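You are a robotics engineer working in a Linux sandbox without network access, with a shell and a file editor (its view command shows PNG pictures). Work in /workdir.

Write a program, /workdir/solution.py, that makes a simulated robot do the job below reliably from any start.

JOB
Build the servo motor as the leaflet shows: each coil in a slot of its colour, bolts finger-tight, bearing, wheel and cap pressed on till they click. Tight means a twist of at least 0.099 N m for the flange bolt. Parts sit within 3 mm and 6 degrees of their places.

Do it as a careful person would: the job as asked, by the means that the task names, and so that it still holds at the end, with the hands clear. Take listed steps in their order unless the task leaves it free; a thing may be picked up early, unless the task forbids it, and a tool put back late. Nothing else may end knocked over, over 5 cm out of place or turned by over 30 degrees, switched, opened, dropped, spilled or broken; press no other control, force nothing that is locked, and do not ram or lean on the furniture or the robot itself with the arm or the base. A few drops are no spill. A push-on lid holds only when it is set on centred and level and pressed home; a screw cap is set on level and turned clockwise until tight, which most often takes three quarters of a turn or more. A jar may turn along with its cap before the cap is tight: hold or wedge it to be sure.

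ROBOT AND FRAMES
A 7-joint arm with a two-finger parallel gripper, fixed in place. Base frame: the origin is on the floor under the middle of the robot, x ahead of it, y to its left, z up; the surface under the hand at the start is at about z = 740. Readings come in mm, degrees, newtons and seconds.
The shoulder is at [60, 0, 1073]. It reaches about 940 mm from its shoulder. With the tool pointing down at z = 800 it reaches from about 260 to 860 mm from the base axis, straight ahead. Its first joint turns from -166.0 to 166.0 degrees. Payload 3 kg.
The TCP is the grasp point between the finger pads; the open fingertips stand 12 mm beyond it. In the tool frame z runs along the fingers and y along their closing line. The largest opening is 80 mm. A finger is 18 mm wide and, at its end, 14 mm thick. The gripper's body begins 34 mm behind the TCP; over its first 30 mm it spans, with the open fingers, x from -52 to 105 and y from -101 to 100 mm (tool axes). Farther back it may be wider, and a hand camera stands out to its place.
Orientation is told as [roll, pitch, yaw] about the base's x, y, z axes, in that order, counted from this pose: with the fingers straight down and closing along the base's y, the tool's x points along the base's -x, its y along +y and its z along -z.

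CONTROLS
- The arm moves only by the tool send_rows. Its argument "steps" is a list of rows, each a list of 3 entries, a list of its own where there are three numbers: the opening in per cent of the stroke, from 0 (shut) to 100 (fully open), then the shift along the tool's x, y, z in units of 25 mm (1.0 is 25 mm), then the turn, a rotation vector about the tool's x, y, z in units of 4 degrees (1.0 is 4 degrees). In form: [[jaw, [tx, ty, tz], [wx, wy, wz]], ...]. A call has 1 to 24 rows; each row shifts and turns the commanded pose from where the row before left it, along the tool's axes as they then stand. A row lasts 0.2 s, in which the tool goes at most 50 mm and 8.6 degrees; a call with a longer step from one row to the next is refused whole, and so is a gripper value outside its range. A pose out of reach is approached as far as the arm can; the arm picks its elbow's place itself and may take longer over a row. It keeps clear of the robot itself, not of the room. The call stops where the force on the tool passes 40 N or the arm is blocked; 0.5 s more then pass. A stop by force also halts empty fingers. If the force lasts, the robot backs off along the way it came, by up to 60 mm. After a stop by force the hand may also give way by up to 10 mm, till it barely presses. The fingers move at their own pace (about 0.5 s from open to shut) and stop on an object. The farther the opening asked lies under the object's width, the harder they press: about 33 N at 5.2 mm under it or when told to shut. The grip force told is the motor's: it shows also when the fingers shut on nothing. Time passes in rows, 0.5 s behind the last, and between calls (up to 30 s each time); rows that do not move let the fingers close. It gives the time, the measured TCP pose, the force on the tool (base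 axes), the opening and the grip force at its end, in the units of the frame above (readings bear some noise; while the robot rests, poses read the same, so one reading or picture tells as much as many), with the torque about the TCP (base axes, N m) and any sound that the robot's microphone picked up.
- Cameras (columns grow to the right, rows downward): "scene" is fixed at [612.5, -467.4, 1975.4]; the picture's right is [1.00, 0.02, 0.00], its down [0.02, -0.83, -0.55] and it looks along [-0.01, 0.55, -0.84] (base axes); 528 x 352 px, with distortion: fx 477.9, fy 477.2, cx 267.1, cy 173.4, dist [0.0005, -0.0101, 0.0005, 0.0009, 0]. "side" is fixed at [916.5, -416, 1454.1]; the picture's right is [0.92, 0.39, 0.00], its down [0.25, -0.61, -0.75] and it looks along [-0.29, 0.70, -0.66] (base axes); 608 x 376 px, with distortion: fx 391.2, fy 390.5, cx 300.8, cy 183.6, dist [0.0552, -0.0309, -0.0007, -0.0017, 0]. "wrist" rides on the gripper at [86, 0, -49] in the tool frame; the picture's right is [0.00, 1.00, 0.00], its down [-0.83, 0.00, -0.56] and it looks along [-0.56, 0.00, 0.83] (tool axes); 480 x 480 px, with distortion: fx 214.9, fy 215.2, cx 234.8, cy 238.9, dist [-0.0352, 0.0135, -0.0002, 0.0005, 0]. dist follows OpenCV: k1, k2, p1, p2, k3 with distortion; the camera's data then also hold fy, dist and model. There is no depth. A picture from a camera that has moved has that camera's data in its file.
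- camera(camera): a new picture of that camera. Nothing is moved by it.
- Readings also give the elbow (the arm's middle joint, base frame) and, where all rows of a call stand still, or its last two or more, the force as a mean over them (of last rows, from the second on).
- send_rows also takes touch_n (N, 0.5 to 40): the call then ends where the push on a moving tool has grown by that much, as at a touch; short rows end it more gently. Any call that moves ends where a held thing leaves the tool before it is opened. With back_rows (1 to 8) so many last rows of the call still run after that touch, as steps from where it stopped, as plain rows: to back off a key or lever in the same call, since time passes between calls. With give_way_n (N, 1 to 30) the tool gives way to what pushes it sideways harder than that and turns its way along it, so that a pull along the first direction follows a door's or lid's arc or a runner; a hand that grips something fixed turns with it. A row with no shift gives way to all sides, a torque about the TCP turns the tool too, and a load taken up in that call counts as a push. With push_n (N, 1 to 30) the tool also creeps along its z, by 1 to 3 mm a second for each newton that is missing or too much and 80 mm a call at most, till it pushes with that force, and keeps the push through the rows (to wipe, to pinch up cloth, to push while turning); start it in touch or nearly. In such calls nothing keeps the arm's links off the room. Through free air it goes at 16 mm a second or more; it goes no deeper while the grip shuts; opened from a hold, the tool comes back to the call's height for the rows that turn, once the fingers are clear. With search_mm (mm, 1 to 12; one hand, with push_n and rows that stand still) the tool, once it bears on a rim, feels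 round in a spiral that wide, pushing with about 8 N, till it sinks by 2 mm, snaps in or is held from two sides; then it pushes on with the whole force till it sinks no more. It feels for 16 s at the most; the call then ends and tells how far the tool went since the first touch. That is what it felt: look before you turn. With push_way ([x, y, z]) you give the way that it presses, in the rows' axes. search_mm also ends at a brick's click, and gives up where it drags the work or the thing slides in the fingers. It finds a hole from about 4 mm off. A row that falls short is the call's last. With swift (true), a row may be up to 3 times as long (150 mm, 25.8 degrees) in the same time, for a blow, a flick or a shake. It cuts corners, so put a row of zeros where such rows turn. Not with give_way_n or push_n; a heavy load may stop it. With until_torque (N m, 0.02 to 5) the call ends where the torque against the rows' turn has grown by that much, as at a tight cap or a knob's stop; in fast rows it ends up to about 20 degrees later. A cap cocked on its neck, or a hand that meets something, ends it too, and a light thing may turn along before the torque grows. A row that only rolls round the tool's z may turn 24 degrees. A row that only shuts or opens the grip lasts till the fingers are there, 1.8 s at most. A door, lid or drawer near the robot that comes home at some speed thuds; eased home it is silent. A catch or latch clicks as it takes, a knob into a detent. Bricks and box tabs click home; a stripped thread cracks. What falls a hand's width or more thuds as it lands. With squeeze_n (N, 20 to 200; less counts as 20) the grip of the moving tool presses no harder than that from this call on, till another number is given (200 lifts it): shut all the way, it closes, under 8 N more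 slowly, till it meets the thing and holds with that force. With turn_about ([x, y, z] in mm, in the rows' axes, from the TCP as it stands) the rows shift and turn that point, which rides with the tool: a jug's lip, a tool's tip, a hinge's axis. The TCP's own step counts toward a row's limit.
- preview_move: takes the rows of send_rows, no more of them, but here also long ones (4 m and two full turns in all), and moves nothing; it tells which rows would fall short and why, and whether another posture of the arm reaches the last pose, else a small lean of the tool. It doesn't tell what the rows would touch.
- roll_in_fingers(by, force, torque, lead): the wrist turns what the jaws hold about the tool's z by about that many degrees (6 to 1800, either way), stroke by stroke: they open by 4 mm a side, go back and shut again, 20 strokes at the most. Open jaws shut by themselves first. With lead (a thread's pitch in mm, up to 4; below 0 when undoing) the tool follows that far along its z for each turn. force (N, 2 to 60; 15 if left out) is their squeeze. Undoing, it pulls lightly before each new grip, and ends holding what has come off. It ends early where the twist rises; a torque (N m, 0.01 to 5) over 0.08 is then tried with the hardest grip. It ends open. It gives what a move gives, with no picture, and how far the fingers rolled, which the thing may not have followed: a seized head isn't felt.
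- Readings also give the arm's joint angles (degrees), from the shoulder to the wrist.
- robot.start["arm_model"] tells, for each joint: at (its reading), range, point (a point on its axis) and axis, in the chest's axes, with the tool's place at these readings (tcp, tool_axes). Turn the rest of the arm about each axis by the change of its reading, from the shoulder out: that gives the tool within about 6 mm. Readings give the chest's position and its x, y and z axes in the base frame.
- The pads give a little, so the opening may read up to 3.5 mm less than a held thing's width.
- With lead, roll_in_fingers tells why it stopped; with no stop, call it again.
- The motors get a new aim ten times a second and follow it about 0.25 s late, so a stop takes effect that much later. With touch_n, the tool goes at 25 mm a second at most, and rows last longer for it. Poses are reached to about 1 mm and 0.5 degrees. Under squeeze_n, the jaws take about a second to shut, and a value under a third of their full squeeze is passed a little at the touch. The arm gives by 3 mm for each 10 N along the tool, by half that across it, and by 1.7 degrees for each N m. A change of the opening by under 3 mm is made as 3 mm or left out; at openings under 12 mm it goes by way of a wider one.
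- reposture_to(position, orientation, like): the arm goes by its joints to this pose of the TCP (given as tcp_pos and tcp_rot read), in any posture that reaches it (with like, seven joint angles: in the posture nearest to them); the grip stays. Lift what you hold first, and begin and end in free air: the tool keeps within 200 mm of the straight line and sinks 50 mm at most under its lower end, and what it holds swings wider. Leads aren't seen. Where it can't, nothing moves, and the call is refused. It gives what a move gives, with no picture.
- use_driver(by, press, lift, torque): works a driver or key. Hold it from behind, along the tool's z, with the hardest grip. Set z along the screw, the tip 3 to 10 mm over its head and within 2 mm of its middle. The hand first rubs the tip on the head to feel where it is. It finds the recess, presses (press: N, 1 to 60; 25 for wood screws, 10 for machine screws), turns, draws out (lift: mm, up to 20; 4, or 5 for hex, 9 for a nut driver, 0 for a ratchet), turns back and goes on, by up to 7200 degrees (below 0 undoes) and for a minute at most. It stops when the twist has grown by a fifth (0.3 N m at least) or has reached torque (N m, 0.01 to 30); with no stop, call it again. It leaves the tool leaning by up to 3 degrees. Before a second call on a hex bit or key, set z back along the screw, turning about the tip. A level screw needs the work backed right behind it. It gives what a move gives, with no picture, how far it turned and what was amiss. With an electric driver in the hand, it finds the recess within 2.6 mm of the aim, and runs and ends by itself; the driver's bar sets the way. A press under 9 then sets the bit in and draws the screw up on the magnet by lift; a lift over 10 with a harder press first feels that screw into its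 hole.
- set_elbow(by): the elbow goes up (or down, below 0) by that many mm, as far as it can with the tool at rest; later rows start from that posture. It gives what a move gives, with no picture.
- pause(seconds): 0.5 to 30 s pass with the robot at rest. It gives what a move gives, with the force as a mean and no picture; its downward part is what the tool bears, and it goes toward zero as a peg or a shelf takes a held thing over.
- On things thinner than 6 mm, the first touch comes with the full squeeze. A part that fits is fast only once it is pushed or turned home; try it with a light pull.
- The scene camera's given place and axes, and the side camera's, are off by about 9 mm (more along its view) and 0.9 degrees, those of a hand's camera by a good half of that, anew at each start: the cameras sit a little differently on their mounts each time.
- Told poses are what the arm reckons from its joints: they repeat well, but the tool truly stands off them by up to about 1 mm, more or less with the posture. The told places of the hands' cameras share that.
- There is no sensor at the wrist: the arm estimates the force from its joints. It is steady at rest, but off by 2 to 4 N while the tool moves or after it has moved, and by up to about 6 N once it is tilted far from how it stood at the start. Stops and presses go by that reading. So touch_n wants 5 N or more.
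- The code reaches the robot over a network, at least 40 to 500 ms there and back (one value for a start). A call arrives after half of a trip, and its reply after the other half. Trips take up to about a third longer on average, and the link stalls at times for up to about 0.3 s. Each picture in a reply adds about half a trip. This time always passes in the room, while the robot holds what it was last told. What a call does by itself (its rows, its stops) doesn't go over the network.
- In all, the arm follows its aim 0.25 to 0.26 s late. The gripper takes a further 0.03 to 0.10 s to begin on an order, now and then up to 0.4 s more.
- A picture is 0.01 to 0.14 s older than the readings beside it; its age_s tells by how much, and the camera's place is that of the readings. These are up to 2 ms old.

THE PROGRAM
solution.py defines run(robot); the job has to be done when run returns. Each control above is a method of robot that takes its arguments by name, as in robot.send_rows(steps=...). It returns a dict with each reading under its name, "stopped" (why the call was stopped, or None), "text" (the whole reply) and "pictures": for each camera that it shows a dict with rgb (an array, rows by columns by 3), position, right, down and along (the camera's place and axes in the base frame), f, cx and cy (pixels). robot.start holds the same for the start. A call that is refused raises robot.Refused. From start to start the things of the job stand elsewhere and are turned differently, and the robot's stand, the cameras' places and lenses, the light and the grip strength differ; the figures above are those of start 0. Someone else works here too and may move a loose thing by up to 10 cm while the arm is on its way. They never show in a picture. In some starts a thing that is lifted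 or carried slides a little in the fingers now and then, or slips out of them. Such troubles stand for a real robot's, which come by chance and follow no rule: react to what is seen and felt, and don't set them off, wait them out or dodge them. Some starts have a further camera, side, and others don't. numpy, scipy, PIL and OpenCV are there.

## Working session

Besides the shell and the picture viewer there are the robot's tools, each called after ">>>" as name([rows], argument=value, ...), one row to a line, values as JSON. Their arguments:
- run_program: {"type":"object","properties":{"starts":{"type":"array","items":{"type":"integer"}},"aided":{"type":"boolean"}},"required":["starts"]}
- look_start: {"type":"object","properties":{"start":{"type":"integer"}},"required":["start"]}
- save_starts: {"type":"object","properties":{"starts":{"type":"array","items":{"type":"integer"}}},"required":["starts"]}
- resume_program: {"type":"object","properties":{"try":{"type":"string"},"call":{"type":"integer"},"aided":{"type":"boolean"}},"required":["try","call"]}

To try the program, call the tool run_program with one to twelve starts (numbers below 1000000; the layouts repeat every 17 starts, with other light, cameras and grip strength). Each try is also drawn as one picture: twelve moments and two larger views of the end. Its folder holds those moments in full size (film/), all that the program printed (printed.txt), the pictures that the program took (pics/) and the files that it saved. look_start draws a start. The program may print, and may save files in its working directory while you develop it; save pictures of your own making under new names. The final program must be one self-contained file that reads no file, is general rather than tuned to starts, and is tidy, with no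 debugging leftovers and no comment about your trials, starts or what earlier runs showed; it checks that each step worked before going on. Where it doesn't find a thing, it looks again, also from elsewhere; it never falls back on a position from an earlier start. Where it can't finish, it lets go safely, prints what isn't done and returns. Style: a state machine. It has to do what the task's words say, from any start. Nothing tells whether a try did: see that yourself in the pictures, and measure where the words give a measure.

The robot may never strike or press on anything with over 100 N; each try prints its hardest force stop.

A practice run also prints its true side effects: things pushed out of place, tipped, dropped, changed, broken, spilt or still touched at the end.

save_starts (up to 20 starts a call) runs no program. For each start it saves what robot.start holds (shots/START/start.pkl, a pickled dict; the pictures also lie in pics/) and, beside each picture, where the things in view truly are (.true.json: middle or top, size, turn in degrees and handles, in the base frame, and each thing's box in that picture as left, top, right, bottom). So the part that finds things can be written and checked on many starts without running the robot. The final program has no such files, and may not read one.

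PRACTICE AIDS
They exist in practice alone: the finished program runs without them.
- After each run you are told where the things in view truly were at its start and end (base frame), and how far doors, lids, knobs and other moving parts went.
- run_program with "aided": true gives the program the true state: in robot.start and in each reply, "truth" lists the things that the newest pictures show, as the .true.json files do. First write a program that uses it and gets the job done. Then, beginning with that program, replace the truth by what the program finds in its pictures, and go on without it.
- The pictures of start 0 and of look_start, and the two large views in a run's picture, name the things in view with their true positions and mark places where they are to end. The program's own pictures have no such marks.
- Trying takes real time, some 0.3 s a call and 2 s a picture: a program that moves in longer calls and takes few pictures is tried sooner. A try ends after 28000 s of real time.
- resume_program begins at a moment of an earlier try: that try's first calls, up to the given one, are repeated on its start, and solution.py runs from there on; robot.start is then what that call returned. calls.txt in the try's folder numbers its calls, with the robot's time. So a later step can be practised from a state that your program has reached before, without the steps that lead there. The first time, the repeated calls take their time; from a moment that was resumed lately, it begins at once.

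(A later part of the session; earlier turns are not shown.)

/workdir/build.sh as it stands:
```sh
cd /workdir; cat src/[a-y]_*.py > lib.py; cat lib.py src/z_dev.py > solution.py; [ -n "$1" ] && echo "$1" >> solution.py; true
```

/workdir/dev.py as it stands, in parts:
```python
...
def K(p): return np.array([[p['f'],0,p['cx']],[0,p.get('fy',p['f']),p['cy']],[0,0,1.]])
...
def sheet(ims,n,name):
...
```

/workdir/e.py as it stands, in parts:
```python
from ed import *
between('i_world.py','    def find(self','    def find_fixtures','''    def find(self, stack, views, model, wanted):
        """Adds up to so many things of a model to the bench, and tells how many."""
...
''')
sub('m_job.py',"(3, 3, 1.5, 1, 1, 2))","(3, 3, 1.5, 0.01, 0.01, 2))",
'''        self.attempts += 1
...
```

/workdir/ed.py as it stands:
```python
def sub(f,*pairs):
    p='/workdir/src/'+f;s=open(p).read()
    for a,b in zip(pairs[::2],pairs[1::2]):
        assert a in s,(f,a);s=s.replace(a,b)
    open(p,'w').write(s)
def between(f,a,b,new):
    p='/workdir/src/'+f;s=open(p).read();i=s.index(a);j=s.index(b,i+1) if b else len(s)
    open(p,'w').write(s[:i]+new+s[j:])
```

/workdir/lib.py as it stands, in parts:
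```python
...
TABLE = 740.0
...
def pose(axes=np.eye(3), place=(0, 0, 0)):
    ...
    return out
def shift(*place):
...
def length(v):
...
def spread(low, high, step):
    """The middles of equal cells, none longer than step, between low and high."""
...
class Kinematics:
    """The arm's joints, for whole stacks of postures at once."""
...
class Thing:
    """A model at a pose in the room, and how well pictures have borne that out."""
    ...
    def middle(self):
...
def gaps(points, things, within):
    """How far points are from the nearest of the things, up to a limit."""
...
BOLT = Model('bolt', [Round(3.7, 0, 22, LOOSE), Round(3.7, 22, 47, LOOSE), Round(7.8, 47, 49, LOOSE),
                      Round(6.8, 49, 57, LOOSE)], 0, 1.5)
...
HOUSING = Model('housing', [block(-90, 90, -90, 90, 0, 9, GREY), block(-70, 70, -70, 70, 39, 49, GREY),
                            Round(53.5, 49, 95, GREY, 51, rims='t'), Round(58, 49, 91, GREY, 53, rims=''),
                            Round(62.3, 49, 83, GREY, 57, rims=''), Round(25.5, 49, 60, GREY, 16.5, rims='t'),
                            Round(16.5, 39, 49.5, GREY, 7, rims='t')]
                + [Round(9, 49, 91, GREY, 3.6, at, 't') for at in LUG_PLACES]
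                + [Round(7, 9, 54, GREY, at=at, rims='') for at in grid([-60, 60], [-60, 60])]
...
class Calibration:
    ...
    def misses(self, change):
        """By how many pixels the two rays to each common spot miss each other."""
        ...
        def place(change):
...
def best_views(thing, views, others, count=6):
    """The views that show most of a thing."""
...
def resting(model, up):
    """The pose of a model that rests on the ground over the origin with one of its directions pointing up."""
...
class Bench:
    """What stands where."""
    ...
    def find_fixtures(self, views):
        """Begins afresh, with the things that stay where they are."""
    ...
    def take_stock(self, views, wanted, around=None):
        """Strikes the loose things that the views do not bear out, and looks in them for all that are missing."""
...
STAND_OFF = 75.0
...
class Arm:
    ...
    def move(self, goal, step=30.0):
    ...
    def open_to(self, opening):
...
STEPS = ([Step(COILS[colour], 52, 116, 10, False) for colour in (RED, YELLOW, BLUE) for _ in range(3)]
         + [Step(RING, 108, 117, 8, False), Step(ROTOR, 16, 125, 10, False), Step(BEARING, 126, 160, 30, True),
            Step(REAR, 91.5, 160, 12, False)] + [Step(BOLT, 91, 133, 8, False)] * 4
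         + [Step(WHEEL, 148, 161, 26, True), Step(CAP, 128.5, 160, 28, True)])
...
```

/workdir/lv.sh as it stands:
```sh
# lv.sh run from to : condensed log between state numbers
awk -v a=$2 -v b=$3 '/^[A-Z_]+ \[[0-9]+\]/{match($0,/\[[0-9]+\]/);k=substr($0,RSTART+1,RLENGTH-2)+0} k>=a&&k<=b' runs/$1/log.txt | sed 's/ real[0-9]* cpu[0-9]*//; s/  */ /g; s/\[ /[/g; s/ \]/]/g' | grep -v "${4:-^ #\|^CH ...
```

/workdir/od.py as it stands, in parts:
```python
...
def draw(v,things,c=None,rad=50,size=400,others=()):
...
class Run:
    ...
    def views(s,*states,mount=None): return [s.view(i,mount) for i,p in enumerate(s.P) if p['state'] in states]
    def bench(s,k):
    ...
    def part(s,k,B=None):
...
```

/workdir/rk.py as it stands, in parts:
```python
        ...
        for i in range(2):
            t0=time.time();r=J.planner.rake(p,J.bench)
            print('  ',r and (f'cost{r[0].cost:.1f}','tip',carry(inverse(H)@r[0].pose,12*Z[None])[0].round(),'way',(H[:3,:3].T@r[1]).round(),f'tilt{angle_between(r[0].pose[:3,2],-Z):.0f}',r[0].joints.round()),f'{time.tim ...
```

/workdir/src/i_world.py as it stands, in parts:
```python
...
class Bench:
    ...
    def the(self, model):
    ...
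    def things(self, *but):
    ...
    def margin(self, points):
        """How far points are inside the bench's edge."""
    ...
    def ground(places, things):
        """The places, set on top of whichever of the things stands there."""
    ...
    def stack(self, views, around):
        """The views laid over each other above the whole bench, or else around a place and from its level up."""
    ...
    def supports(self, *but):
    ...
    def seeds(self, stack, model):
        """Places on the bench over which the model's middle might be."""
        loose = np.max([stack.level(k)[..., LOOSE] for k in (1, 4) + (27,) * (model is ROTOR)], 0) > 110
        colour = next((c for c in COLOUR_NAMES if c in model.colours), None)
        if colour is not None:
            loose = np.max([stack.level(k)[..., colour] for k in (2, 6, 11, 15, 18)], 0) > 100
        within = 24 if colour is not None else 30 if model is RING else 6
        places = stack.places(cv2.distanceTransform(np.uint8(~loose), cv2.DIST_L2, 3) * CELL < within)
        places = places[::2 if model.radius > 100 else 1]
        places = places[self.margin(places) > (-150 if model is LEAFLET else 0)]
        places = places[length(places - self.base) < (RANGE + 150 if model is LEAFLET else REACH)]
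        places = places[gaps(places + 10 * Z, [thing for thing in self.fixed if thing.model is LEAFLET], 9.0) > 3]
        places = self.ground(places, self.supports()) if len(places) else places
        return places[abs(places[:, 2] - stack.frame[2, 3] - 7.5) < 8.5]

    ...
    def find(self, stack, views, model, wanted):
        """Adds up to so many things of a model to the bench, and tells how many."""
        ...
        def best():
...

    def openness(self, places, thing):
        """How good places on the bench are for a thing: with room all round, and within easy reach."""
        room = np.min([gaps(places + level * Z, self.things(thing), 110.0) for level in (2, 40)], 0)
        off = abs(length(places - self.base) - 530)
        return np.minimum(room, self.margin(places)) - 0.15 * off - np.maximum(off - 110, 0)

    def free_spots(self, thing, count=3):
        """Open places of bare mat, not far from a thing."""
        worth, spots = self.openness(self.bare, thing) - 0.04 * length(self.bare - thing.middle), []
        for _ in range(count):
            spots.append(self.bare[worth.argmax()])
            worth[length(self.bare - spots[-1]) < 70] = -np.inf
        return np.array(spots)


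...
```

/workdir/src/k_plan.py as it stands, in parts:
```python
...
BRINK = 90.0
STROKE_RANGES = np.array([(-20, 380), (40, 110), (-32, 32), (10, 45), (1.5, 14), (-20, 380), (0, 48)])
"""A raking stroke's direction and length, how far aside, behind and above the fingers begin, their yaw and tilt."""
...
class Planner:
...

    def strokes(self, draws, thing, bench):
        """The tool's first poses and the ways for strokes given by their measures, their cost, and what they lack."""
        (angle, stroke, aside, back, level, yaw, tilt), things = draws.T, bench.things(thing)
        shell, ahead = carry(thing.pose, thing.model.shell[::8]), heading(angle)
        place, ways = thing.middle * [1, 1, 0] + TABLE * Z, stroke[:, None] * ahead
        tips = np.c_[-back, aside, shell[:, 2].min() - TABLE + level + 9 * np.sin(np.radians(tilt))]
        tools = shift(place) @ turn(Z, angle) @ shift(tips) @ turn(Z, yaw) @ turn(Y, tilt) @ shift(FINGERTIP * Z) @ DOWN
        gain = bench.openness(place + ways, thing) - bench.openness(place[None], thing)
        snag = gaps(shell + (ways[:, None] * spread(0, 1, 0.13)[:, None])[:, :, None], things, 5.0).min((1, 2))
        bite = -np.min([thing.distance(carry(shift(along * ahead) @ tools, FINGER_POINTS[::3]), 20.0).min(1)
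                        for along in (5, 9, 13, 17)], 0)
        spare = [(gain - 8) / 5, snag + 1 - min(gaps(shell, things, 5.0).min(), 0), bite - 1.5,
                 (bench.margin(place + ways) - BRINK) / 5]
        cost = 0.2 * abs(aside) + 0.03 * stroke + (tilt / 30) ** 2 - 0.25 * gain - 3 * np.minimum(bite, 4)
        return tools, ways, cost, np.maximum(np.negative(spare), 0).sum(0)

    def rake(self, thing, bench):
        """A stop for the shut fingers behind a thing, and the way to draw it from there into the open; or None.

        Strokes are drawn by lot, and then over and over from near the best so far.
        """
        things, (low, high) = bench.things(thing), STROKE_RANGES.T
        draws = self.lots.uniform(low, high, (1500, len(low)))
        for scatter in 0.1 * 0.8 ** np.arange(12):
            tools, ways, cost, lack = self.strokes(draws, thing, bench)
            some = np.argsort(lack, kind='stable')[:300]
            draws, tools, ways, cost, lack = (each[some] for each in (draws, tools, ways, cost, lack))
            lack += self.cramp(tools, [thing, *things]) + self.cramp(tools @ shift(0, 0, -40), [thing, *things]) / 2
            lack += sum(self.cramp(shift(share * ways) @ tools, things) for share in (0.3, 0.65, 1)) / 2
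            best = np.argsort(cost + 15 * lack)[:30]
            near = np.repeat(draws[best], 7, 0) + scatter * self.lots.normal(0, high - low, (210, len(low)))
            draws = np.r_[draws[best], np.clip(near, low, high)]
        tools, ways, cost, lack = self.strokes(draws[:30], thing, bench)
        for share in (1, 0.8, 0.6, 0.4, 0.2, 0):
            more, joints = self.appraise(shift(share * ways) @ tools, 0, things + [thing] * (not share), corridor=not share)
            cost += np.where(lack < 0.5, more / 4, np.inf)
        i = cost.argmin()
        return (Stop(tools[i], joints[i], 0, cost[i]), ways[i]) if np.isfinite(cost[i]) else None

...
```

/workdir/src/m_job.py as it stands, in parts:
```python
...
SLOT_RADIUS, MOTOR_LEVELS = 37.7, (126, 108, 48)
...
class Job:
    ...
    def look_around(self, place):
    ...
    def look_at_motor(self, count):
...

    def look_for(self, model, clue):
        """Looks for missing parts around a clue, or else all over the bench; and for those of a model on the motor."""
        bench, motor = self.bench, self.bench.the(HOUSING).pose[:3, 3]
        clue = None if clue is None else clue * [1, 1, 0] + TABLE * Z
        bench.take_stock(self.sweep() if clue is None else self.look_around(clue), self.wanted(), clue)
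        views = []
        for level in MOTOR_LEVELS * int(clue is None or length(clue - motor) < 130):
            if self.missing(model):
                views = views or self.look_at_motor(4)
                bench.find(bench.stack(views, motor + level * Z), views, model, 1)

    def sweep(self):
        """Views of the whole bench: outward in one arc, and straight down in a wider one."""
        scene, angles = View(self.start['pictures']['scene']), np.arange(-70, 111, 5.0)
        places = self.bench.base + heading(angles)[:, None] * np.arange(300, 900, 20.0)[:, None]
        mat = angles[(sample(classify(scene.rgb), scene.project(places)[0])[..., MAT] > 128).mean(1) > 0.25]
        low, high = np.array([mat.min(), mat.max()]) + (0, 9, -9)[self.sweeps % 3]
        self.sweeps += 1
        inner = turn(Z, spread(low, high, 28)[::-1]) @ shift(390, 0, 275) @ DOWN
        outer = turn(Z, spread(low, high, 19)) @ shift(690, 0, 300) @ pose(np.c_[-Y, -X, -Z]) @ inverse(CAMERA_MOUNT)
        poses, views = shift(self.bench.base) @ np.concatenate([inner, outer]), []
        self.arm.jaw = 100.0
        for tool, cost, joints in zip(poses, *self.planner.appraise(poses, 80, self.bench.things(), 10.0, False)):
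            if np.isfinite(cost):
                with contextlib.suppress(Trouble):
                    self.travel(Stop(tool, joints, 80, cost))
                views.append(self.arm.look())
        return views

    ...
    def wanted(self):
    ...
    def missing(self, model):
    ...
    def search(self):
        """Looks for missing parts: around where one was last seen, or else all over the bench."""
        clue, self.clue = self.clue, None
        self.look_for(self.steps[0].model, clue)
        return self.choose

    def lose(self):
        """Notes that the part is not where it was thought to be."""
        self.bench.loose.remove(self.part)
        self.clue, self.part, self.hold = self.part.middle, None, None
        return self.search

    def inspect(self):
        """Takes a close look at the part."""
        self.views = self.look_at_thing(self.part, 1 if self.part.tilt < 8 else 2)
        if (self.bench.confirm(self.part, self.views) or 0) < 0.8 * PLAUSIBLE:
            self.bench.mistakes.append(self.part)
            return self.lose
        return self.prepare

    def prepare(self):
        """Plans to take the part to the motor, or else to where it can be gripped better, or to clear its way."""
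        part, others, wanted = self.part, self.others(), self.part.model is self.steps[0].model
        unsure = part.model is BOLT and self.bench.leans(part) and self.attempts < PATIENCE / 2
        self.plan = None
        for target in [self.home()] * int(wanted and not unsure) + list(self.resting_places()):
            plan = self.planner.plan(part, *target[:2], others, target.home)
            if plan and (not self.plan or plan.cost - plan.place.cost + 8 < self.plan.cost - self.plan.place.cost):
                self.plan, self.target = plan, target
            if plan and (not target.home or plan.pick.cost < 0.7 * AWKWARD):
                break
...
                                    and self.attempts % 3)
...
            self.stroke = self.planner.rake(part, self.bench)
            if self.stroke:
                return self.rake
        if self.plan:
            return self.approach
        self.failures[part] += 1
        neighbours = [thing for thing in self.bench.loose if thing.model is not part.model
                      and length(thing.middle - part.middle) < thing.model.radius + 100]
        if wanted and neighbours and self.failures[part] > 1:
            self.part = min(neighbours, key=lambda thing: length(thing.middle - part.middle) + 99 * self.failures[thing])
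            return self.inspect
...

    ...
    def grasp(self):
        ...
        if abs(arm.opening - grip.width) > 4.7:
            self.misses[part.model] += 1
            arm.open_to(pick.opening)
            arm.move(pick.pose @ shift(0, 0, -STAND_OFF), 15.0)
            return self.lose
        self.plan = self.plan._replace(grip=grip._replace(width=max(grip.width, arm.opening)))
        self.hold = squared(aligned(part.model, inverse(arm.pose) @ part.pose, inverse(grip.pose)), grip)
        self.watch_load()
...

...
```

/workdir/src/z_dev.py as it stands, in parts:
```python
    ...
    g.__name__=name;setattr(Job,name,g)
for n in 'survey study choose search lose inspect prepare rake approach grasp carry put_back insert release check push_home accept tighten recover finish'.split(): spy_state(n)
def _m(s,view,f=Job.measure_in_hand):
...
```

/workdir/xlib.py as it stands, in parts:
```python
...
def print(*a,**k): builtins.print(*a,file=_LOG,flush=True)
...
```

View /workdir/v/a.png

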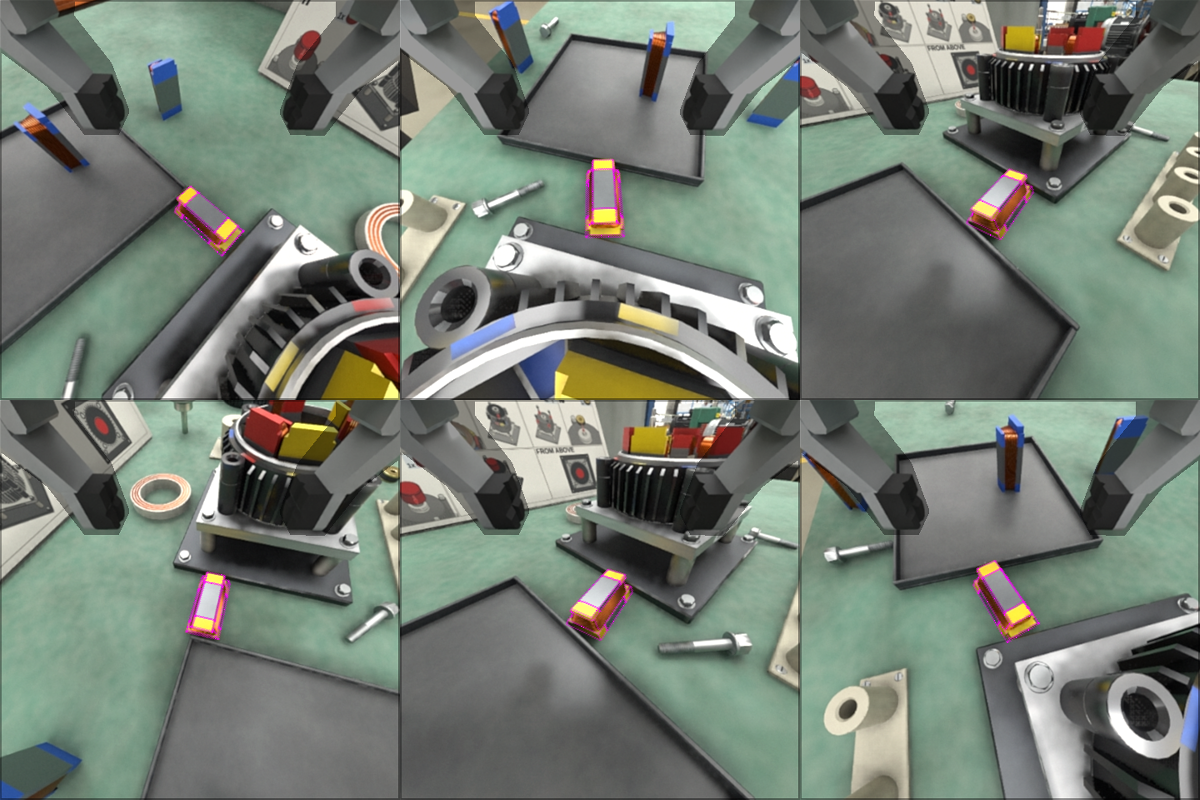

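```bash
cd /workdir && cat /tmp/a.txt; cat > q.py <<'EOF'
from ed import *
between('i_world.py','    def openness(','    def free_spots(','''    def openness(self, places, thing, leeway):
        """How good places on the bench are for a thing: with room all round, and within a leeway of easy reach."""
        low, high = (gaps(places + level * Z, self.things(thing), 110.0) for level in (2, 45))
        off = abs(length(places - self.base) - 530)
        return np.min([low, high, self.margin(places)], 0) + 0.4 * high - 0.15 * off - np.maximum(off - leeway, 0)

''')
sub('i_world.py','self.openness(self.bare, thing)','self.openness(self.bare, thing, 110)')
sub('k_plan.py','bench.openness(place + ways, thing) - bench.openness(place[None], thing)','bench.openness(place + ways, thing, 200) - bench.openness(place[None], thing, 200)',
'(40, 110), (-32, 32)','(40, 150), (-32, 32)','spread(0, 1, 0.13)','spread(0, 1, 0.1)',
"""        snag = gaps(shell + (ways[:, None] * spread(0, 1, 0.1)[:, None])[:, :, None], things, 5.0).min((1, 2))
""","""        swept = shell + (ways[:, None] * spread(0, 1, 0.1)[:, None])[:, :, None]
        snag = np.maximum(min(gaps(shell, things, 5.0).min(), 0) - gaps(swept, things, 5.0).min((1, 2)), 0)
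""",
"""        spare = [(gain - 8) / 5, snag + 1 - min(gaps(shell, things, 5.0).min(), 0), bite - 1.5,
                 (bench.margin(place + ways) - BRINK) / 5]
        cost = 0.2 * abs(aside) + 0.03 * stroke + (tilt / 30) ** 2 - 0.25 * gain - 3 * np.minimum(bite, 4)
""","""        spare = [(gain - least) / 5, 2.5 - snag, bite - 1.5, (bench.margin(place + ways) - BRINK) / 5]
        cost = 0.2 * abs(aside) + 0.02 * stroke + (tilt / 30) ** 2 + 3 * snag - 0.25 * gain - 3 * np.minimum(bite, 4)
""",
'def strokes(self, draws, thing, bench):','def strokes(self, draws, thing, bench, least):','def rake(self, thing, bench):','def rake(self, thing, bench, least):',
'self.strokes(draws, thing, bench)','self.strokes(draws, thing, bench, least)','self.strokes(draws[:30], thing, bench)','self.strokes(draws[:30], thing, bench, least)',
"""        Strokes are drawn by lot, and then over and over from near the best so far.
""","""        The stroke has to gain at least so much in openness. It is found by lots, drawn ever nearer to the best.
""")
sub('m_job.py','self.planner.rake(part, self.bench)','self.planner.rake(part, self.bench, -20 if self.failures[part] and not self.plan else 10)')
sub('../rk.py','J.planner.rake(p,J.bench)','J.planner.rake(p,J.bench,(10,-20)[i])')
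EOF
python3 q.py; sh build.sh; (timeout 570 python3 rk.py 018_start102:62:74:104 017_start94:175 017_start101:203 > /tmp/a.txt 2>&1 &  timeout 570 python3 rk.py 012_start16:268 014_start76:212 018_start107:129 017_start95:157 > /tmp/b.txt 2>&1; wait); cat /tmp/a.txt /tmp/b.txt;  grep "^PREPARE\|plan \|^RAKE\|^GRASP\|^LOSE\|^INSERT\|^ACC\|SKIP" runs/018_start118/log.txt | awk '/bolt/{f=1} f' | cut -c1-100 | sed 's/ yaw.*tilt/ t/; s/real.*//' | tr '\n' ' ' | sed 's/PREPARE/\nP/g; s/  */ /g' | cut -c1-260
```

```text
5 018_start107 housi (650,-200)0.63; leafl (967,-30)0.69 (968,94)0.37; tray (601,69)0.47; rack (490,-200)0.52 (490,-239)0.34; rotor (725,-370)0.73
0 014_start68 housi (601,318)0.57; leafl (829,578)0.74 (919,466)0.31; tray (375,473)0.44; rack (488,205)0.43 (458,235)0.31; rotor (774,251)0.73
1 014_start69 housi (531,389)0.62; leafl (717,668)0.67; tray (310,531)0.53; rack (418,276)0.51 (451,244)0.28; rotor (705,322)0.74
018_start102 62 yellow coil in housing frame [127. -42.  10.] axis [-1.   -0.03 -0.  ] shoulder [158. 608.   0.]
   ('cost-14.4', 'tip', array([122., -12.,  16.]), 'way', array([ 33., -79.,   0.]), 'tilt25', array([ 45.,  40.,  -0., 110., -49.,  33., -63.])) 17s
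   ('cost-14.1', 'tip', array([113.,  -8.,  13.]), 'way', array([ 32., -77.,   0.]), 'tilt30', array([ 48.,  47.,  -0.,  96., -32.,  56., -41.])) 15s
018_start102 74 yellow coil in housing frame [125.  29.  10.] axis [-0.96 -0.29  0.  ] shoulder [158. 608.   0.]
   ('cost-4.4', 'tip', array([107.,  58.,  16.]), 'way', array([  32., -146.,    0.]), 'tilt28', array([ 44.,  33.,  -0., 122., -56.,  34., -48.])) 20s
   ('cost-6.9', 'tip', array([116.,  61.,  17.]), 'way', array([  33., -146.,    0.]), 'tilt30', array([ 47.,  34.,  -0., 120., -51.,  39., -43.])) 23s
018_start102 104 yellow coil in housing frame [126.  61.  10.] axis [-0.96 -0.27  0.  ] shoulder [158. 608.   0.]
   None 21s
   ('cost-7.5', 'tip', array([126.,  24.,  14.]), 'way', array([ 0., 41.,  0.]), 'tilt20', array([ 42.,  35.,  -3., 122., -58.,  13., -85.])) 22s
017_start94 175 bolt in housing frame [192. 104.   6.] axis [ 0.48 -0.87  0.08] shoulder [-608.  -42.    0.]
   ('cost-2.4', 'tip', array([172., 150.,   4.]), 'way', array([ -6., -66.,   0.]), 'tilt6', array([  58.,   72.,    2.,   51.,   -1.,   51., -191.])) 13s
   ('cost-2.8', 'tip', array([181.,  80.,   3.]), 'way', array([-48., 137.,   0.]), 'tilt5', array([  54.,   72.,   -0.,   51.,   -3.,   53., -148.])) 15s
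017_start101 203 bolt in housing frame [-101.  -60.    6.] axis [-0.24 -0.97  0.08] shoulder [-93. 557.   0.]
   ('cost-3.7', 'tip', array([-102., -100.,   10.]), 'way', array([-11.,  55.,   0.]), 'tilt21', array([43., 57.,  0., 75.,  6., 69., 13.])) 15s
   ('cost-17.9', 'tip', array([-100.,  -88.,   17.]), 'way', array([-76., 107.,   0.]), 'tilt21', array([42., 53.,  0., 81.,  8., 66., 16.])) 13s
012_start16 268 bolt in housing frame [ 42. -96.   6.] axis [ 0.99 -0.12  0.08] shoulder [-558.  -91.    0.]
   ('cost-18.1', 'tip', array([  67., -103.,   16.]), 'way', array([-98., -88.,   0.]), 'tilt25', array([42., 52.,  0., 83.,  9., 69., 15.])) 17s
   None 15s
014_start76 212 bolt in housing frame [ 25. -95.  13.] axis [-0.68 -0.7  -0.23] shoulder [ 59. 508.   0.]
   None 24s
   ('cost7.6', 'tip', array([  41., -113.,   14.]), 'way', array([-40.,  -8.,   0.]), 'tilt29', array([40., 54.,  0., 80., 12., 73., 19.])) 26s
018_start107 129 rotor in housing frame [-160.  -80.   25.] axis [-0.21 -0.98  0.  ] shoulder [ 590. -200.    0.]
   ('cost-20.2', 'tip', array([-200.,  -62.,   17.]), 'way', array([  49., -100.,    0.]), 'tilt22', array([ -10.,   61.,   -0.,   76.,   -4.,   21., -173.])) 21s
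   ('cost-26.0', 'tip', array([-197.,  -53.,   16.]), 'way', array([  64., -111.,    0.]), 'tilt21', array([ -11.,   61.,   -0.,   75.,   -0.,   23., -180.])) 24s
017_start95 157 bolt in housing frame [-126.   22.    6.] axis [0.53 0.84 0.08] shoulder [-558.    7.    0.]
   None 23s
   ('cost2.8', 'tip', array([-122.,   46.,   15.]), 'way', array([ 17., -36.,   0.]), 'tilt29', array([ 52.,  23.,  -0., 142., -91.,  25., -32.])) 21s

P [140] bolt [507.9 429.1 746.4] t85.4 s0.49 plan home=False w57 grip9.4 pick25.0/10 open82 place1.5/10 [688.4 -8. 744. ] LOSE [143] bolt [507.9 429.1 746.4] t85.4 s0.49 
P [147] busbar ring [449.6 335.3 746.7] t0.1 s0.56 plan home=True w13.5 grip1.8 pick1.3/20 open30 place4.9/20 [388.2 459.9 848. ] GRASP [149] busbar ring [449.5 334.8 747. ] t0.2 s0.54 INSERT [151] busbar ring [388.9 459.3 885.9] t0.1 s0.54 ACCEPT [154] busbar
P [157] rotor [598.2 420.8 810.4] t0.1 s0.56 plan home=True w12 grip0.0 pick0.6/0 open28 place1.5/0 [388.2 459.9 756. ] GRASP [159] rotor [597.9 420.7 810.4] t0.1 s0.56 INSERT [161] rotor [388. 459.2 956.6] t0.2 s0.56 ACCEPT [164] rotor [388.3 459.7 826.1] t0.
P [167] bearing [379. 236.9 744.8] t0.0 s0.67 plan home=True w32 grip0.0 pick1.2/0 open48 place1.3/0 [388.2 459.9 866. ] GRASP [169] bearing [378.8 236.7 744.7] t0.0 s0.67 INSERT [171] bearing [387.4 459.9 927.7] t0.2 s0.67 ACCEPT [174] bearing [388.2 459.9 87
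P [177] rear housing [789.1 277.1 766. ] t0.1 s0.64 plan home=True w44 grip0.4 pick0.9/10 open60 place1.0/10 [388.2 459.9 831.5] GRASP [179] rear housing [789. 277.3 766.1] t0.1 s0.59 INSERT [181] rear housing [388. 460.3 947.7] t0.2 s0.59 ACCEPT [184] rear ho
P [187] bolt [301.6 233.9 746.2] t85.4 s0.35 plan home=True w8 grip1.8 pick4.8/22 open24 place6.4/63 [388.1 394.1 852. ] GRASP [189] bolt [301.5 233.8 746.2] t85.4 s0.34 INSERT [191] bolt [454.5 459.5 923.4] t0.7 s0.34 ACCEPT [194] bolt [454.2 459.3 859.5] t0.
P [197] bolt [415.7 334.5 762.9] t53.6 s0.24 plan home=False w8 grip0.3 pick22.0/14 open30 place6.6/45 [480.4 232. 744. ] RAKE [198] bolt [415.7 334.5 762.9] t53.6 s0.24 LOSE [199] bolt [415.7 334.5 762.9] t53.6 s0.24 
P [203] bolt [508.3 428.8 746.4] t85.4 s0.52 plan home=False w57 grip9.4 pick20.2/10 open74 place1.6/10 [604.6 86.2 744. ] GRASP [205] bolt [508.3 428.9 746.3] t85.4 s0.53 LOSE [206] bolt [508.3 428.9 746.3] t85.4 s0.53 
P [210] bolt [507.4 429.7 746.3] t85.4 s0.51 plan home=False w57 grip9.4 pick19.6/10 open80 place1.6/10 [604.6 86.2 744. ] GRASP [212] bolt [507.7 429.4 746.2] t85.4 s0.53 LOSE [213] bolt [507.7 429.4 746.2] t85.4 s0.53 
P [217] bolt [508.2 429.4 746.3] t85.4 s0.53 plan home=False w8 grip5.8 pick26.3/22 open45 place2.2/22 [608.4 72. 744. ] RAKE [218] bolt [508.2 429.4 746.3] t85.4 s0.53 LOSE [219] bolt [508.2 429.4 746.3] t85.4 s0.53 
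P [223] bolt [482.1 384.3 746.2] t85.4 s0.42 plan home=False w8 grip1.8 pick20.3/22 open36 place2.2/22 [608.4 72. 744. ] RAKE [224] bolt [482.1 384.3 746.2] t85.4 s0.42 LOSE [225] bolt [482.1 384.3 746.2] t85.4 s0.42 
P [229] bolt [479.1 351.5 746.2] t85.5 s0.37 plan home=True w8 grip1.8 pick6.4/22 open24 place6.4/63 [388.1 394.1 852. ] GRASP [231] bolt [479. 352.2 745.2] t84.1 s0.37 INSERT [233] bolt [322.4 460.5 922.9] t0.3 s0.37 ACCEPT [236] bolt [322.8 460.2 859.5] t0.0
P [239] bolt [506.8 542.1 746.2] t85.4 s0.40 plan home=True w8 grip0.4 pick3.9/30 open24 place5.6/55 [388.1 394.1 852. ] GRASP [241] bolt [506.5 541.8 746.1] t85.4 s0.38 INSERT [243] bolt [387. 394.3 923.3] t0.8 s0.38 ACCEPT [246] bolt [388.1 394.1 859.5] t0.0
P [249] bolt [583.3 371.2 749.2] t85.5 s0.24 plan home=False w57 grip9.4 pick4.2/10 open73 place0.6/10 [688.4 -8. 744. ] GRASP [251] bolt [583.7 371.3 749.2] t85.4 s0.24 LOSE [252] bolt [583.7 371.3 749.2] t85.4 s0.24 
P [256] bolt [584.5 412.8 749.2] t85.4 s0.21 plan home=False w57 grip9.4 pick5.0/10 open73 place0.6/10 [688.4 -8. 744. ] LOSE [258] bolt [584.5 412.8 749.2] t85.4 s0.21 
P [262] bolt [584. 371.2 749.2] t85.4 s0.23 plan home=False w57 grip9.4 pick4.3/10 open73 place0.6/10 [688.4 -8. 744. ] GRASP [264] bolt [584.5 371.6 749.2] t85.5 s0.24 LOSE [265] bolt [584.5 371.6 749.2] t85.5 s0.24 
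P [269] bolt [578.9 414.7 749.2] t85.4 s0.24 plan home=False w57 grip13.4 pick5.6/10 open73 place0.8/10 [608.4 72. 744. ] 
P [271] bolt [578.9 414.3 745.8] t83.0 s0.25 plan home=False w15 grip14.0 pick21.3/18 open55 place2.0/20 [608.4 72. 744. ] RAKE [272] bolt [578.9 414.3 745.8] t83.0 s0.25 LOSE [273] bolt [578.9 414.3 745.8] t83.0 s0.25 
P [277] bolt [547.6 369.3 749.2] t85.5 s0.21 plan home=False w57 grip13.4 pick9.9/10 open73 place0.7/10 [608.4 72. 744. ] RAKE [278] bolt [547.6 369.3 749.2] t85.5 s0.21 LOSE [279] bolt [547.6 369.3 749.2] t85.5 s0.21 
P [283] bolt [587.9 410. 749. ] t85.5 s0.27 plan home=False w57 grip13.4 pick4.7/10 open73 place0.8/10 [608.4 72. 744. ] 
P [285] bolt [584.9 410.7 744.5] t89.3 s0.27 plan home=False w15 grip18.0 pick14.6/1 open36 place0.7/5 [688.4 104. 744. ] 
P [287] bolt [587.1 408.8 749.1] t85.5 s0.21 plan home=False w57 grip13.4 pick4.5/10 open73 place0.8/10 [608.4 72. 744. ] LOSE [289] bolt [587.1 408.8 749.1] t85.5 s0.21 
P [293] bolt [545.9 369.6 746.6] t89.1 s0.23 plan home=False w15 grip18.0 pick23.2/1 open55 place0.8/5 [476.6 246.2 744. ] RAKE [294] bolt [545.9 369.6 746.6] t89.1 s0.23 LOSE [295] bolt [545.9 369.6 746.6] t89.1 s0.23 LOSE [299] bolt [347.1 152.6 746.8] t85.4
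P [303] bolt [407.8 352.8 754.9] t85.4 s0.32 plan home=False w57 grip17.0 pick8.8/30 open73 place8.9/30 [594.2 47.4 744. ] 
P [305] bolt [410.7 353.3 755.3] t85.4 s0.27 plan home=False w57 grip17.0 pick5.4/30 open73 place8.9/30 [594.2 47.4 744. ] GRASP [307] bolt [410.8 353.4 754.9] t88.6 s0.26 LOSE [308] bolt [410.8 353.4 754.9] t88.6 s0.26 
P [312] bolt [345.6 406.3 795.3] t85.4 s0.31 
P [315] bolt [342.2 410.7 795.3] t85.4 s0.31 
P [318] bolt [342.9 410.4 795.3] t85.4 s0.33 
P [321] bolt [338.3 416.8 795.3] t85.4 s0.26 
P [324] bolt [337.7 416.4 795.3] t85.4 s0.30 
P [327] bolt [338. 416. 795.3] t85.4 s0.28 
P [330] bolt [337.7 415.9 795.2] t85.4 s0.30 SKIP 
P [340] wheel [611.4 278.4 744.5] t0.0 s0.53 plan home=True w28 grip0.0 pick0.5/0 open44 place1.0/0 [388.2 459.9 888. ] GRASP [342] wheel [611.5 278.6 744.4] t0.0 s0.53 INSERT [344] wheel [387.2 460.2 927.4] t0.6 s0.53 ACCEPT [347] wheel [388.2 459.9 892.4] t0
P [350] cap [579.6 216.3 757.3] t0.0 s0.61 plan home=True w52 grip0.0 pick0.5/0 open68 place0.9/0 [388.2 459.9 868.5] GRASP [352] cap [579.7 216.6 757.3] t0.0 s0.61 INSERT [354] cap [388.4 460. 940. ] t0.2 s0.61 ACCEPT [357] cap [388.2 459.9 885.8] t0.0 s0.64 
```

```bash
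cd /workdir && grep -A1 "^STUDY\|^SEARCH" runs/018_start118/log.txt | head -0; grep "bolt\[" runs/018_start118/log.txt | sed 's/[a-z]* *[a-z]*\[[^]]*\]t[0-9]*s[0-9.]*/\n&/g' | grep "^ *bolt" | tr -d '\n' | cut -c1-700; echo; cat > q.py <<'EOF'
from od import *
R=Run('018_start118');K=Kinematics(R.start);V=R.views(0,1);B=Bench(K.shoulder*[1,1,0]+TABLE*Z)
B.find_fixtures(V);f=B.candidates
def g(stack,views,model,count):
    r=f(stack,views,model,count)
    if model is BOLT: print([(t.middle.round().tolist(),round(t.score,2)) for t in r[:12]])
    return r
B.candidates=g;B.take_stock(V,Counter(s.model for s in STEPS))
c=np.array([92,463,746.]);print(B.margin(c[None]))
t=Thing(BOLT,shift(92,463,740)@resting(BOLT,(1,0,.08)));W=best_views(t,V,B.things())
sheet([draw(v,B.things(),c,90) for v in W],3,'a')
EOF
timeout 500 python3 q.py
```

```text
 bolt[507. 429. 745.]t85s0.53 bolt[506. 543. 745.]t85s0.50 bolt[416. 329. 757.]t85s0.44 bolt[302. 234. 745.]t85s0.43 bolt[507. 429. 745.]t85s0.53 bolt[506. 543. 745.]t85s0.50 bolt[419. 326. 754.]t108s0.67 bolt[302. 234. 746.]t85s0.47  bolt[507. 543. 746.]t85s0.40 bolt[421. 324. 747.]t98s0.41 bolt[302. 234. 746.]t85s0.47 bolt[508. 429. 746.]t85s0.50 bolt[506. 542. 746.]t85s0.40 bolt[507. 429. 746.]t85s0.51 bolt[582. 371. 748.]t85s0.25 bolt[507. 542. 746.]t85s0.35 bolt[582. 371. 748.]t85s0.25 bolt[508. 429. 747.]t85s0.47 bolt[507. 542. 746.]t85s0.43 bolt[581. 372. 745.]t86s0.26 bolt[509. 429. 747.]t85s0.51 bolt[507. 542. 746.]t85s0.40 bolt[582. 371. 749.]t85s0.20 bolt[482. 383. 747.]t84s0.41 b

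[([507.0, 429.0, 745.0], np.float64(0.53)), ([506.0, 543.0, 745.0], np.float64(0.5)), ([507.0, 429.0, 746.0], np.float64(0.47)), ([91.0, 462.0, 746.0], np.float64(0.43)), ([302.0, 234.0, 745.0], np.float64(0.43)), ([416.0, 329.0, 757.0], np.float64(0.41)), ([302.0, 234.0, 747.0], np.float64(0.4)), ([506.0, 429.0, 748.0], np.float64(0.38)), ([505.0, 542.0, 751.0], np.float64(0.37)), ([93.0, 460.0, 750.0], np.float64(0.36)), ([93.0, 461.0, 749.0], np.float64(0.36)), ([455.0, 364.0, 758.0], np.float64(0.33))]
[49.37]
```

View /workdir/v/a.png

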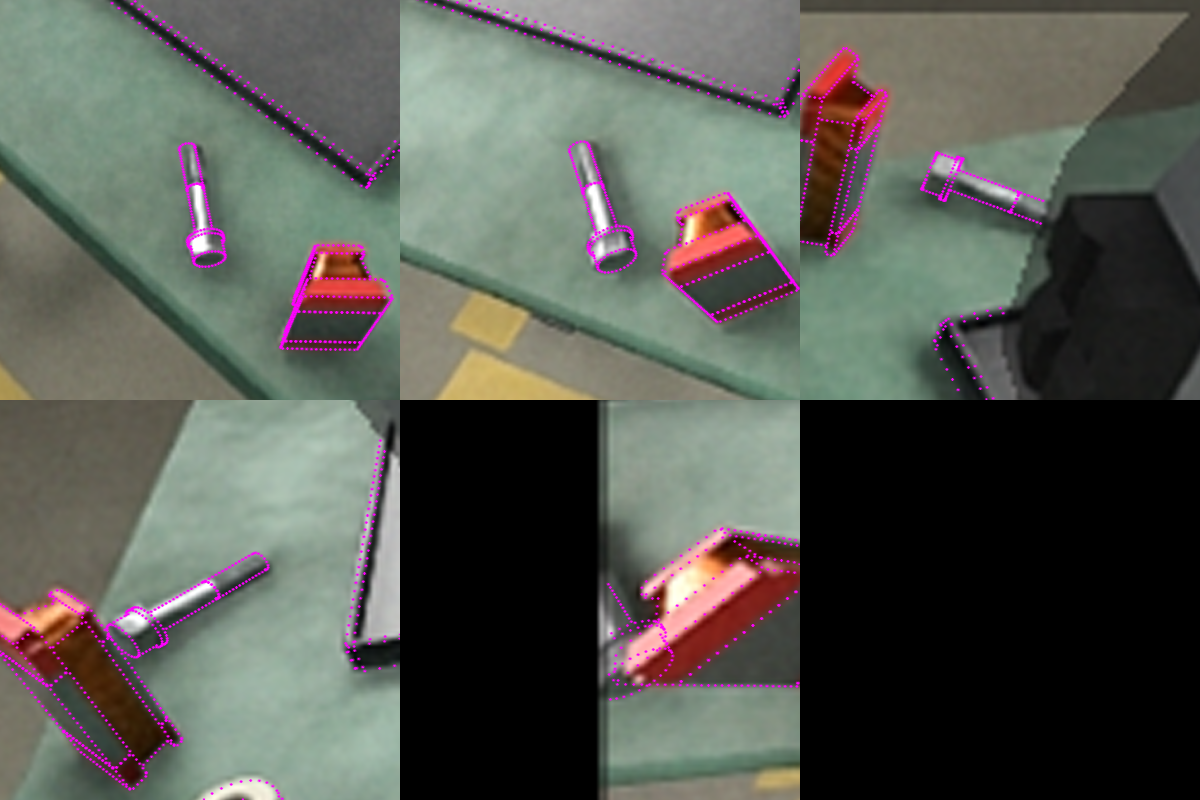

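```bash
cd /workdir && for k in 142 205 212; do sh lv.sh 018_start118 $k $k 'zzz' 190; done; sh lv.sh 018_start118 218 218 zzz 190;  sh lv.sh 018_start118 224 224 zzz 190; grep -A8 "^GRASP \[10[0-9]\]\|^GRASP \[127\]" runs/018_start106/log.txt | cut -c1-190 | grep -v "pic \|SEARCH"
```

```text
RECOVER [142] bolt [507.9 429.1 746.4] yaw-153.9 tilt85.4 s0.49
 #331 t677 send1 [511.7 337.4 839.2] F [0.1 -0.7 -1.] w 79.9 
 #332 t679 send4 [511.3 337.6 879.3] F [0.4 0.6 -0.1] w 79.9 
GRASP [205] bolt [508.3 428.9 746.3] yaw-156.2 tilt85.4 s0.53
 #482 t1001 send1 [516.3 418.8 828.7] F [0.9 -0.2 0.5] w 74.0 
 #483 t1005 send12 {'touch_n': 8.0} [508.6 428.7 760.4] F [0.6 0.1 0.9] w 74.0 stopped in row 12: the force on the tool changed by as much as was asked; the commanded pose now lies on the ro
 #484 t1007 send5 {'touch_n': 8.0} [508.7 428.8 760.3] F [0.8 0.1 0.3] w 74.0 stopped in row 4: the force on the tool changed by as much as was asked; the commanded pose now lies on the row'
 #485 t1008 send1 [508.5 428.7 760.7] F [0.4 0.1 0.8] w 74.0 
 #486 t1009 send6 [516.7 418.3 828.] F [0.3 0. -1.] w 74.0 
GRASP [212] bolt [507.7 429.4 746.2] yaw-155.9 tilt85.4 s0.53
 #502 t1041 send1 [515.7 419.7 828.7] F [0.6 0.5 0.] w 79.9 
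 #503 t1045 send12 {'touch_n': 8.0} [508.4 428.4 760.2] F [0.5 0. 1.1] w 79.9 stopped in row 11: the force on the tool changed by as much as was asked; the commanded pose now lies on the row
 #504 t1047 send5 {'touch_n': 8.0} [508.3 428.3 760.7] F [1.2 0.2 2.2] w 79.9 stopped in row 4: the force on the tool changed by as much as was asked; the commanded pose now lies on the row'
 #505 t1048 send1 [508.5 428.2 760.8] F [1.9 -0.1 1.6] w 79.9 
 #506 t1050 send6 [515.8 419.6 827.6] F [0.4 -0.2 -1.1] w 79.9 
RAKE [218] bolt [508.2 429.4 746.3] yaw-156.1 tilt85.4 s0.53
 #519 t1090 send1 [528.2 423.4 825.4] F [0.6 1.3 0.5] w 0.0 
 #520 t1095 send22 [557.7 475.7 833.2] F [-0.4 1.5 -0.8] w 0.0 [53 61 -21 58 23 88 4] 
 #521 t1099 send12 {'touch_n': 8.0} [531.2 461.2 765.5] F [-0.5 1.7 -0.3] w 0.0 
 #522 t1102 send13 {'touch_n': 14.0} [504.8 409.7 766.] F [0. 1.1 0.7] w 0.0 [60 51 -22 89 24 69 -1] 
 #523 t1104 send2 [507. 412.1 765.8] F [-0.7 1.8 -0.1] w 0.0 
 #524 t1106 send7 [534.8 427. 834.3] F [0.5 0.8 1.] w 0.0 
RAKE [224] bolt [482.1 384.3 746.2] yaw-155.5 tilt85.4 s0.42
 #537 t1149 send1 [487.6 345.6 816.4] F [-0.3 0. 0.] w 0.0 
 #538 t1154 send24 [508.7 371.7 876.8] F [0.1 -0.1 0.4] w 0.0 [42 20 -5 123 51 35 56] 
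 #539 t1156 send4 [513.6 375.8 832.6] F [-0.1 -0.1 -0.6] w 0.0 
 #540 t1160 send12 {'touch_n': 8.0} [504.1 408.6 766.1] F [0.6 -0.7 -0.2] w 0.0 
 #541 t1163 send12 {'touch_n': 14.0} [500.9 355.5 765.9] F [0.6 0.4 0.1] w 0.0 
 #542 t1164 send2 [501. 358.6 766.1] F [0.4 -0.5 0.2] w 0.0 
 #543 t1166 send7 [509.4 325.9 832.8] F [-0.2 -0.6 -1.] w 0.0 
GRASP [104] bolt [ 762.4 -206.9  746.2] yaw-128.4 tilt85.5 s0.33 real823 cpu174
   #245 t473 send1  [ 778.5 -201.6  830.3] F [-1.6  1.   0.9] w 45.6 
   #246 t477 send12 {'touch_n': 8.0} [ 765.3 -203.5  756.2] F [-1.7 -1.1 -1.7] w 45.6 
   #247 t478 send1  [ 767.6 -204.1  763.2] F [-0.6  0.2  7.9] w 0.0 
   #248 t480 send1  [ 767.6 -204.3  762.9] F [-1.5 -1.6 -2.4] w 45.0 
   #249 t482 send6  [ 777.2 -200.8  823.1] F [-1.1 -1.6 -2.3] w 45.0 
LOSE [105] bolt [ 762.4 -206.9  746.2] yaw-128.4 tilt85.5 s0.33 real831 cpu174
   #250 t484 send7  [ 793.9 -224.9  924. ] F [-0.5  0.8 -0.3] w 80.0 
--
GRASP [127] busbar ring [ 709.5 -512.6  746.6] yaw79.2 tilt0.1 s0.52 real1017 cpu219
   #307 t617 send1  [ 678.9 -482.6  829.3] F [-1.7 -1.5  1. ] w 30.0 
   #308 t622 send12 {'touch_n': 8.0} [ 705.5 -478.6  759.6] F [-1.4 -1.4 -0.3] w 30.0 
   #309 t622 send1  [ 705.4 -478.8  759.7] F [-1.6 -1.1 -1.1] w 0.0 
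   #310 t623 send1  [ 705.4 -478.8  759.7] F [-1.7 -0.9 -1.2] w 30.0 
   #311 t625 send6  [ 678.8 -482.6  829.8] F [ 0.2  0.2 -0.2] w 30.0 
LOSE [128] busbar ring [ 709.5 -512.6  746.6] yaw79.2 tilt0.1 s0.52 real1026 cpu219
   #312 t627 send4  [ 616.  -512.4  900.7] F [ 0.1  1.  -0.4] w 80.0 
```

```bash
cd /workdir && cat > q.py <<'EOF'
from ed import *
between('m_job.py','    def look_for(','    def sweep(','''    def look_for(self, model, clue, widely=False):
        """Looks for missing parts around a clue, all over the bench, or both; and for those of a model on the motor."""
        bench, motor, widely = self.bench, self.bench.the(HOUSING).pose[:3, 3], widely or clue is None
        clue = None if clue is None else clue * [1, 1, 0] + TABLE * Z
        views = ([] if clue is None else self.look_around(clue)) + (self.sweep() if widely else [])
        bench.take_stock(views, self.wanted(), None if widely else clue)
        views = []
        for level in MOTOR_LEVELS * int(widely or length(clue - motor) < 130):
            if self.missing(model):
                views = views or self.look_at_motor(4)
                bench.find(bench.stack(views, motor + level * Z), views, model, 1)
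        if widely and self.missing(model):
            bench.mistakes.clear()

''')
sub('m_job.py','''        """Looks for missing parts: around where one was last seen, or else all over the bench."""''','''        """Looks for missing parts: around where one was last seen, and every so often all over the bench."""''',
'self.look_for(self.steps[0].model, clue)','self.look_for(self.steps[0].model, clue, self.attempts % 3 == 0)',
'''            self.bench.mistakes.append(self.part)
            return self.lose
''','''            return self.dismiss
''',
'''    def lose(self):''','''    def dismiss(self):
        """Notes that what was taken for a part may well be something else."""
        self.bench.mistakes.append(self.part)
        return self.lose

    def lose(self):''',
'''        if wanted and neighbours and self.failures[part] > 1:''','''        if self.failures[part] % 3 == 0:
            return self.dismiss
        if wanted and neighbours and self.failures[part] > 1:''',
'''            self.misses[part.model] += 1
            arm.open_to(pick.opening)
            arm.move(pick.pose @ shift(0, 0, -STAND_OFF), 15.0)
            return self.lose
''','''            self.misses[part.model] += 1
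            empty = arm.opening < 2
            arm.open_to(pick.opening)
            arm.move(pick.pose @ shift(0, 0, -STAND_OFF), 15.0)
            return self.dismiss if empty else self.lose
''')
sub('i_world.py',"places = self.ground(places, self.supports()) if len(places)","places = self.ground(places, self.supports(*self.loose)) if len(places)")
sub('z_dev.py',"search lose inspect","search lose dismiss inspect")
EOF
python3 q.py; sh build.sh; grep -n "def prepare" -A32 src/m_job.py
```

```text
295:    def prepare(self):
296-        """Plans to take the part to the motor, or else to where it can be gripped better, or to clear its way."""
297-        part, others, wanted = self.part, self.others(), self.part.model is self.steps[0].model
298-        unsure = part.model is BOLT and self.bench.leans(part) and self.attempts < PATIENCE / 2
299-        self.plan = None
300-        for target in [self.home()] * int(wanted and not unsure) + list(self.resting_places()):
301-            plan = self.planner.plan(part, *target[:2], others, target.home)
302-            if plan and (not self.plan or plan.cost - plan.place.cost + 8 < self.plan.cost - self.plan.place.cost):
303-                self.plan, self.target = plan, target
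304-            if plan and (not target.home or plan.pick.cost < 0.7 * AWKWARD):
305-                break
306-        awkward = not self.plan or (max(self.plan.pick.cost + 6 * self.misses[part.model], self.plan.grip.cost - 5) > AWKWARD
307-                                    and self.attempts % 3)
308-        if awkward and part.middle[2] < TABLE + 29.5:
309-            self.stroke = self.planner.rake(part, self.bench, -20 if self.failures[part] and not self.plan else 10)
310-            if self.stroke:
311-                return self.rake
312-        if self.plan:
313-            return self.approach
314-        self.failures[part] += 1
315-        neighbours = [thing for thing in self.bench.loose if thing.model is not part.model
316-                      and length(thing.middle - part.middle) < thing.model.radius + 100]
317-        if self.failures[part] % 3 == 0:
318-            return self.dismiss
319-        if wanted and neighbours and self.failures[part] > 1:
320-            self.part = min(neighbours, key=lambda thing: length(thing.middle - part.middle) + 99 * self.failures[thing])
321-            return self.inspect
322-        return self.choose
323-
324-    def rake(self):
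325-        """Draws a part that is hemmed in into the open with the shut fingers."""
326-        arm, (stop, way) = self.arm, self.stroke
327-        arm.open_to(0)
```

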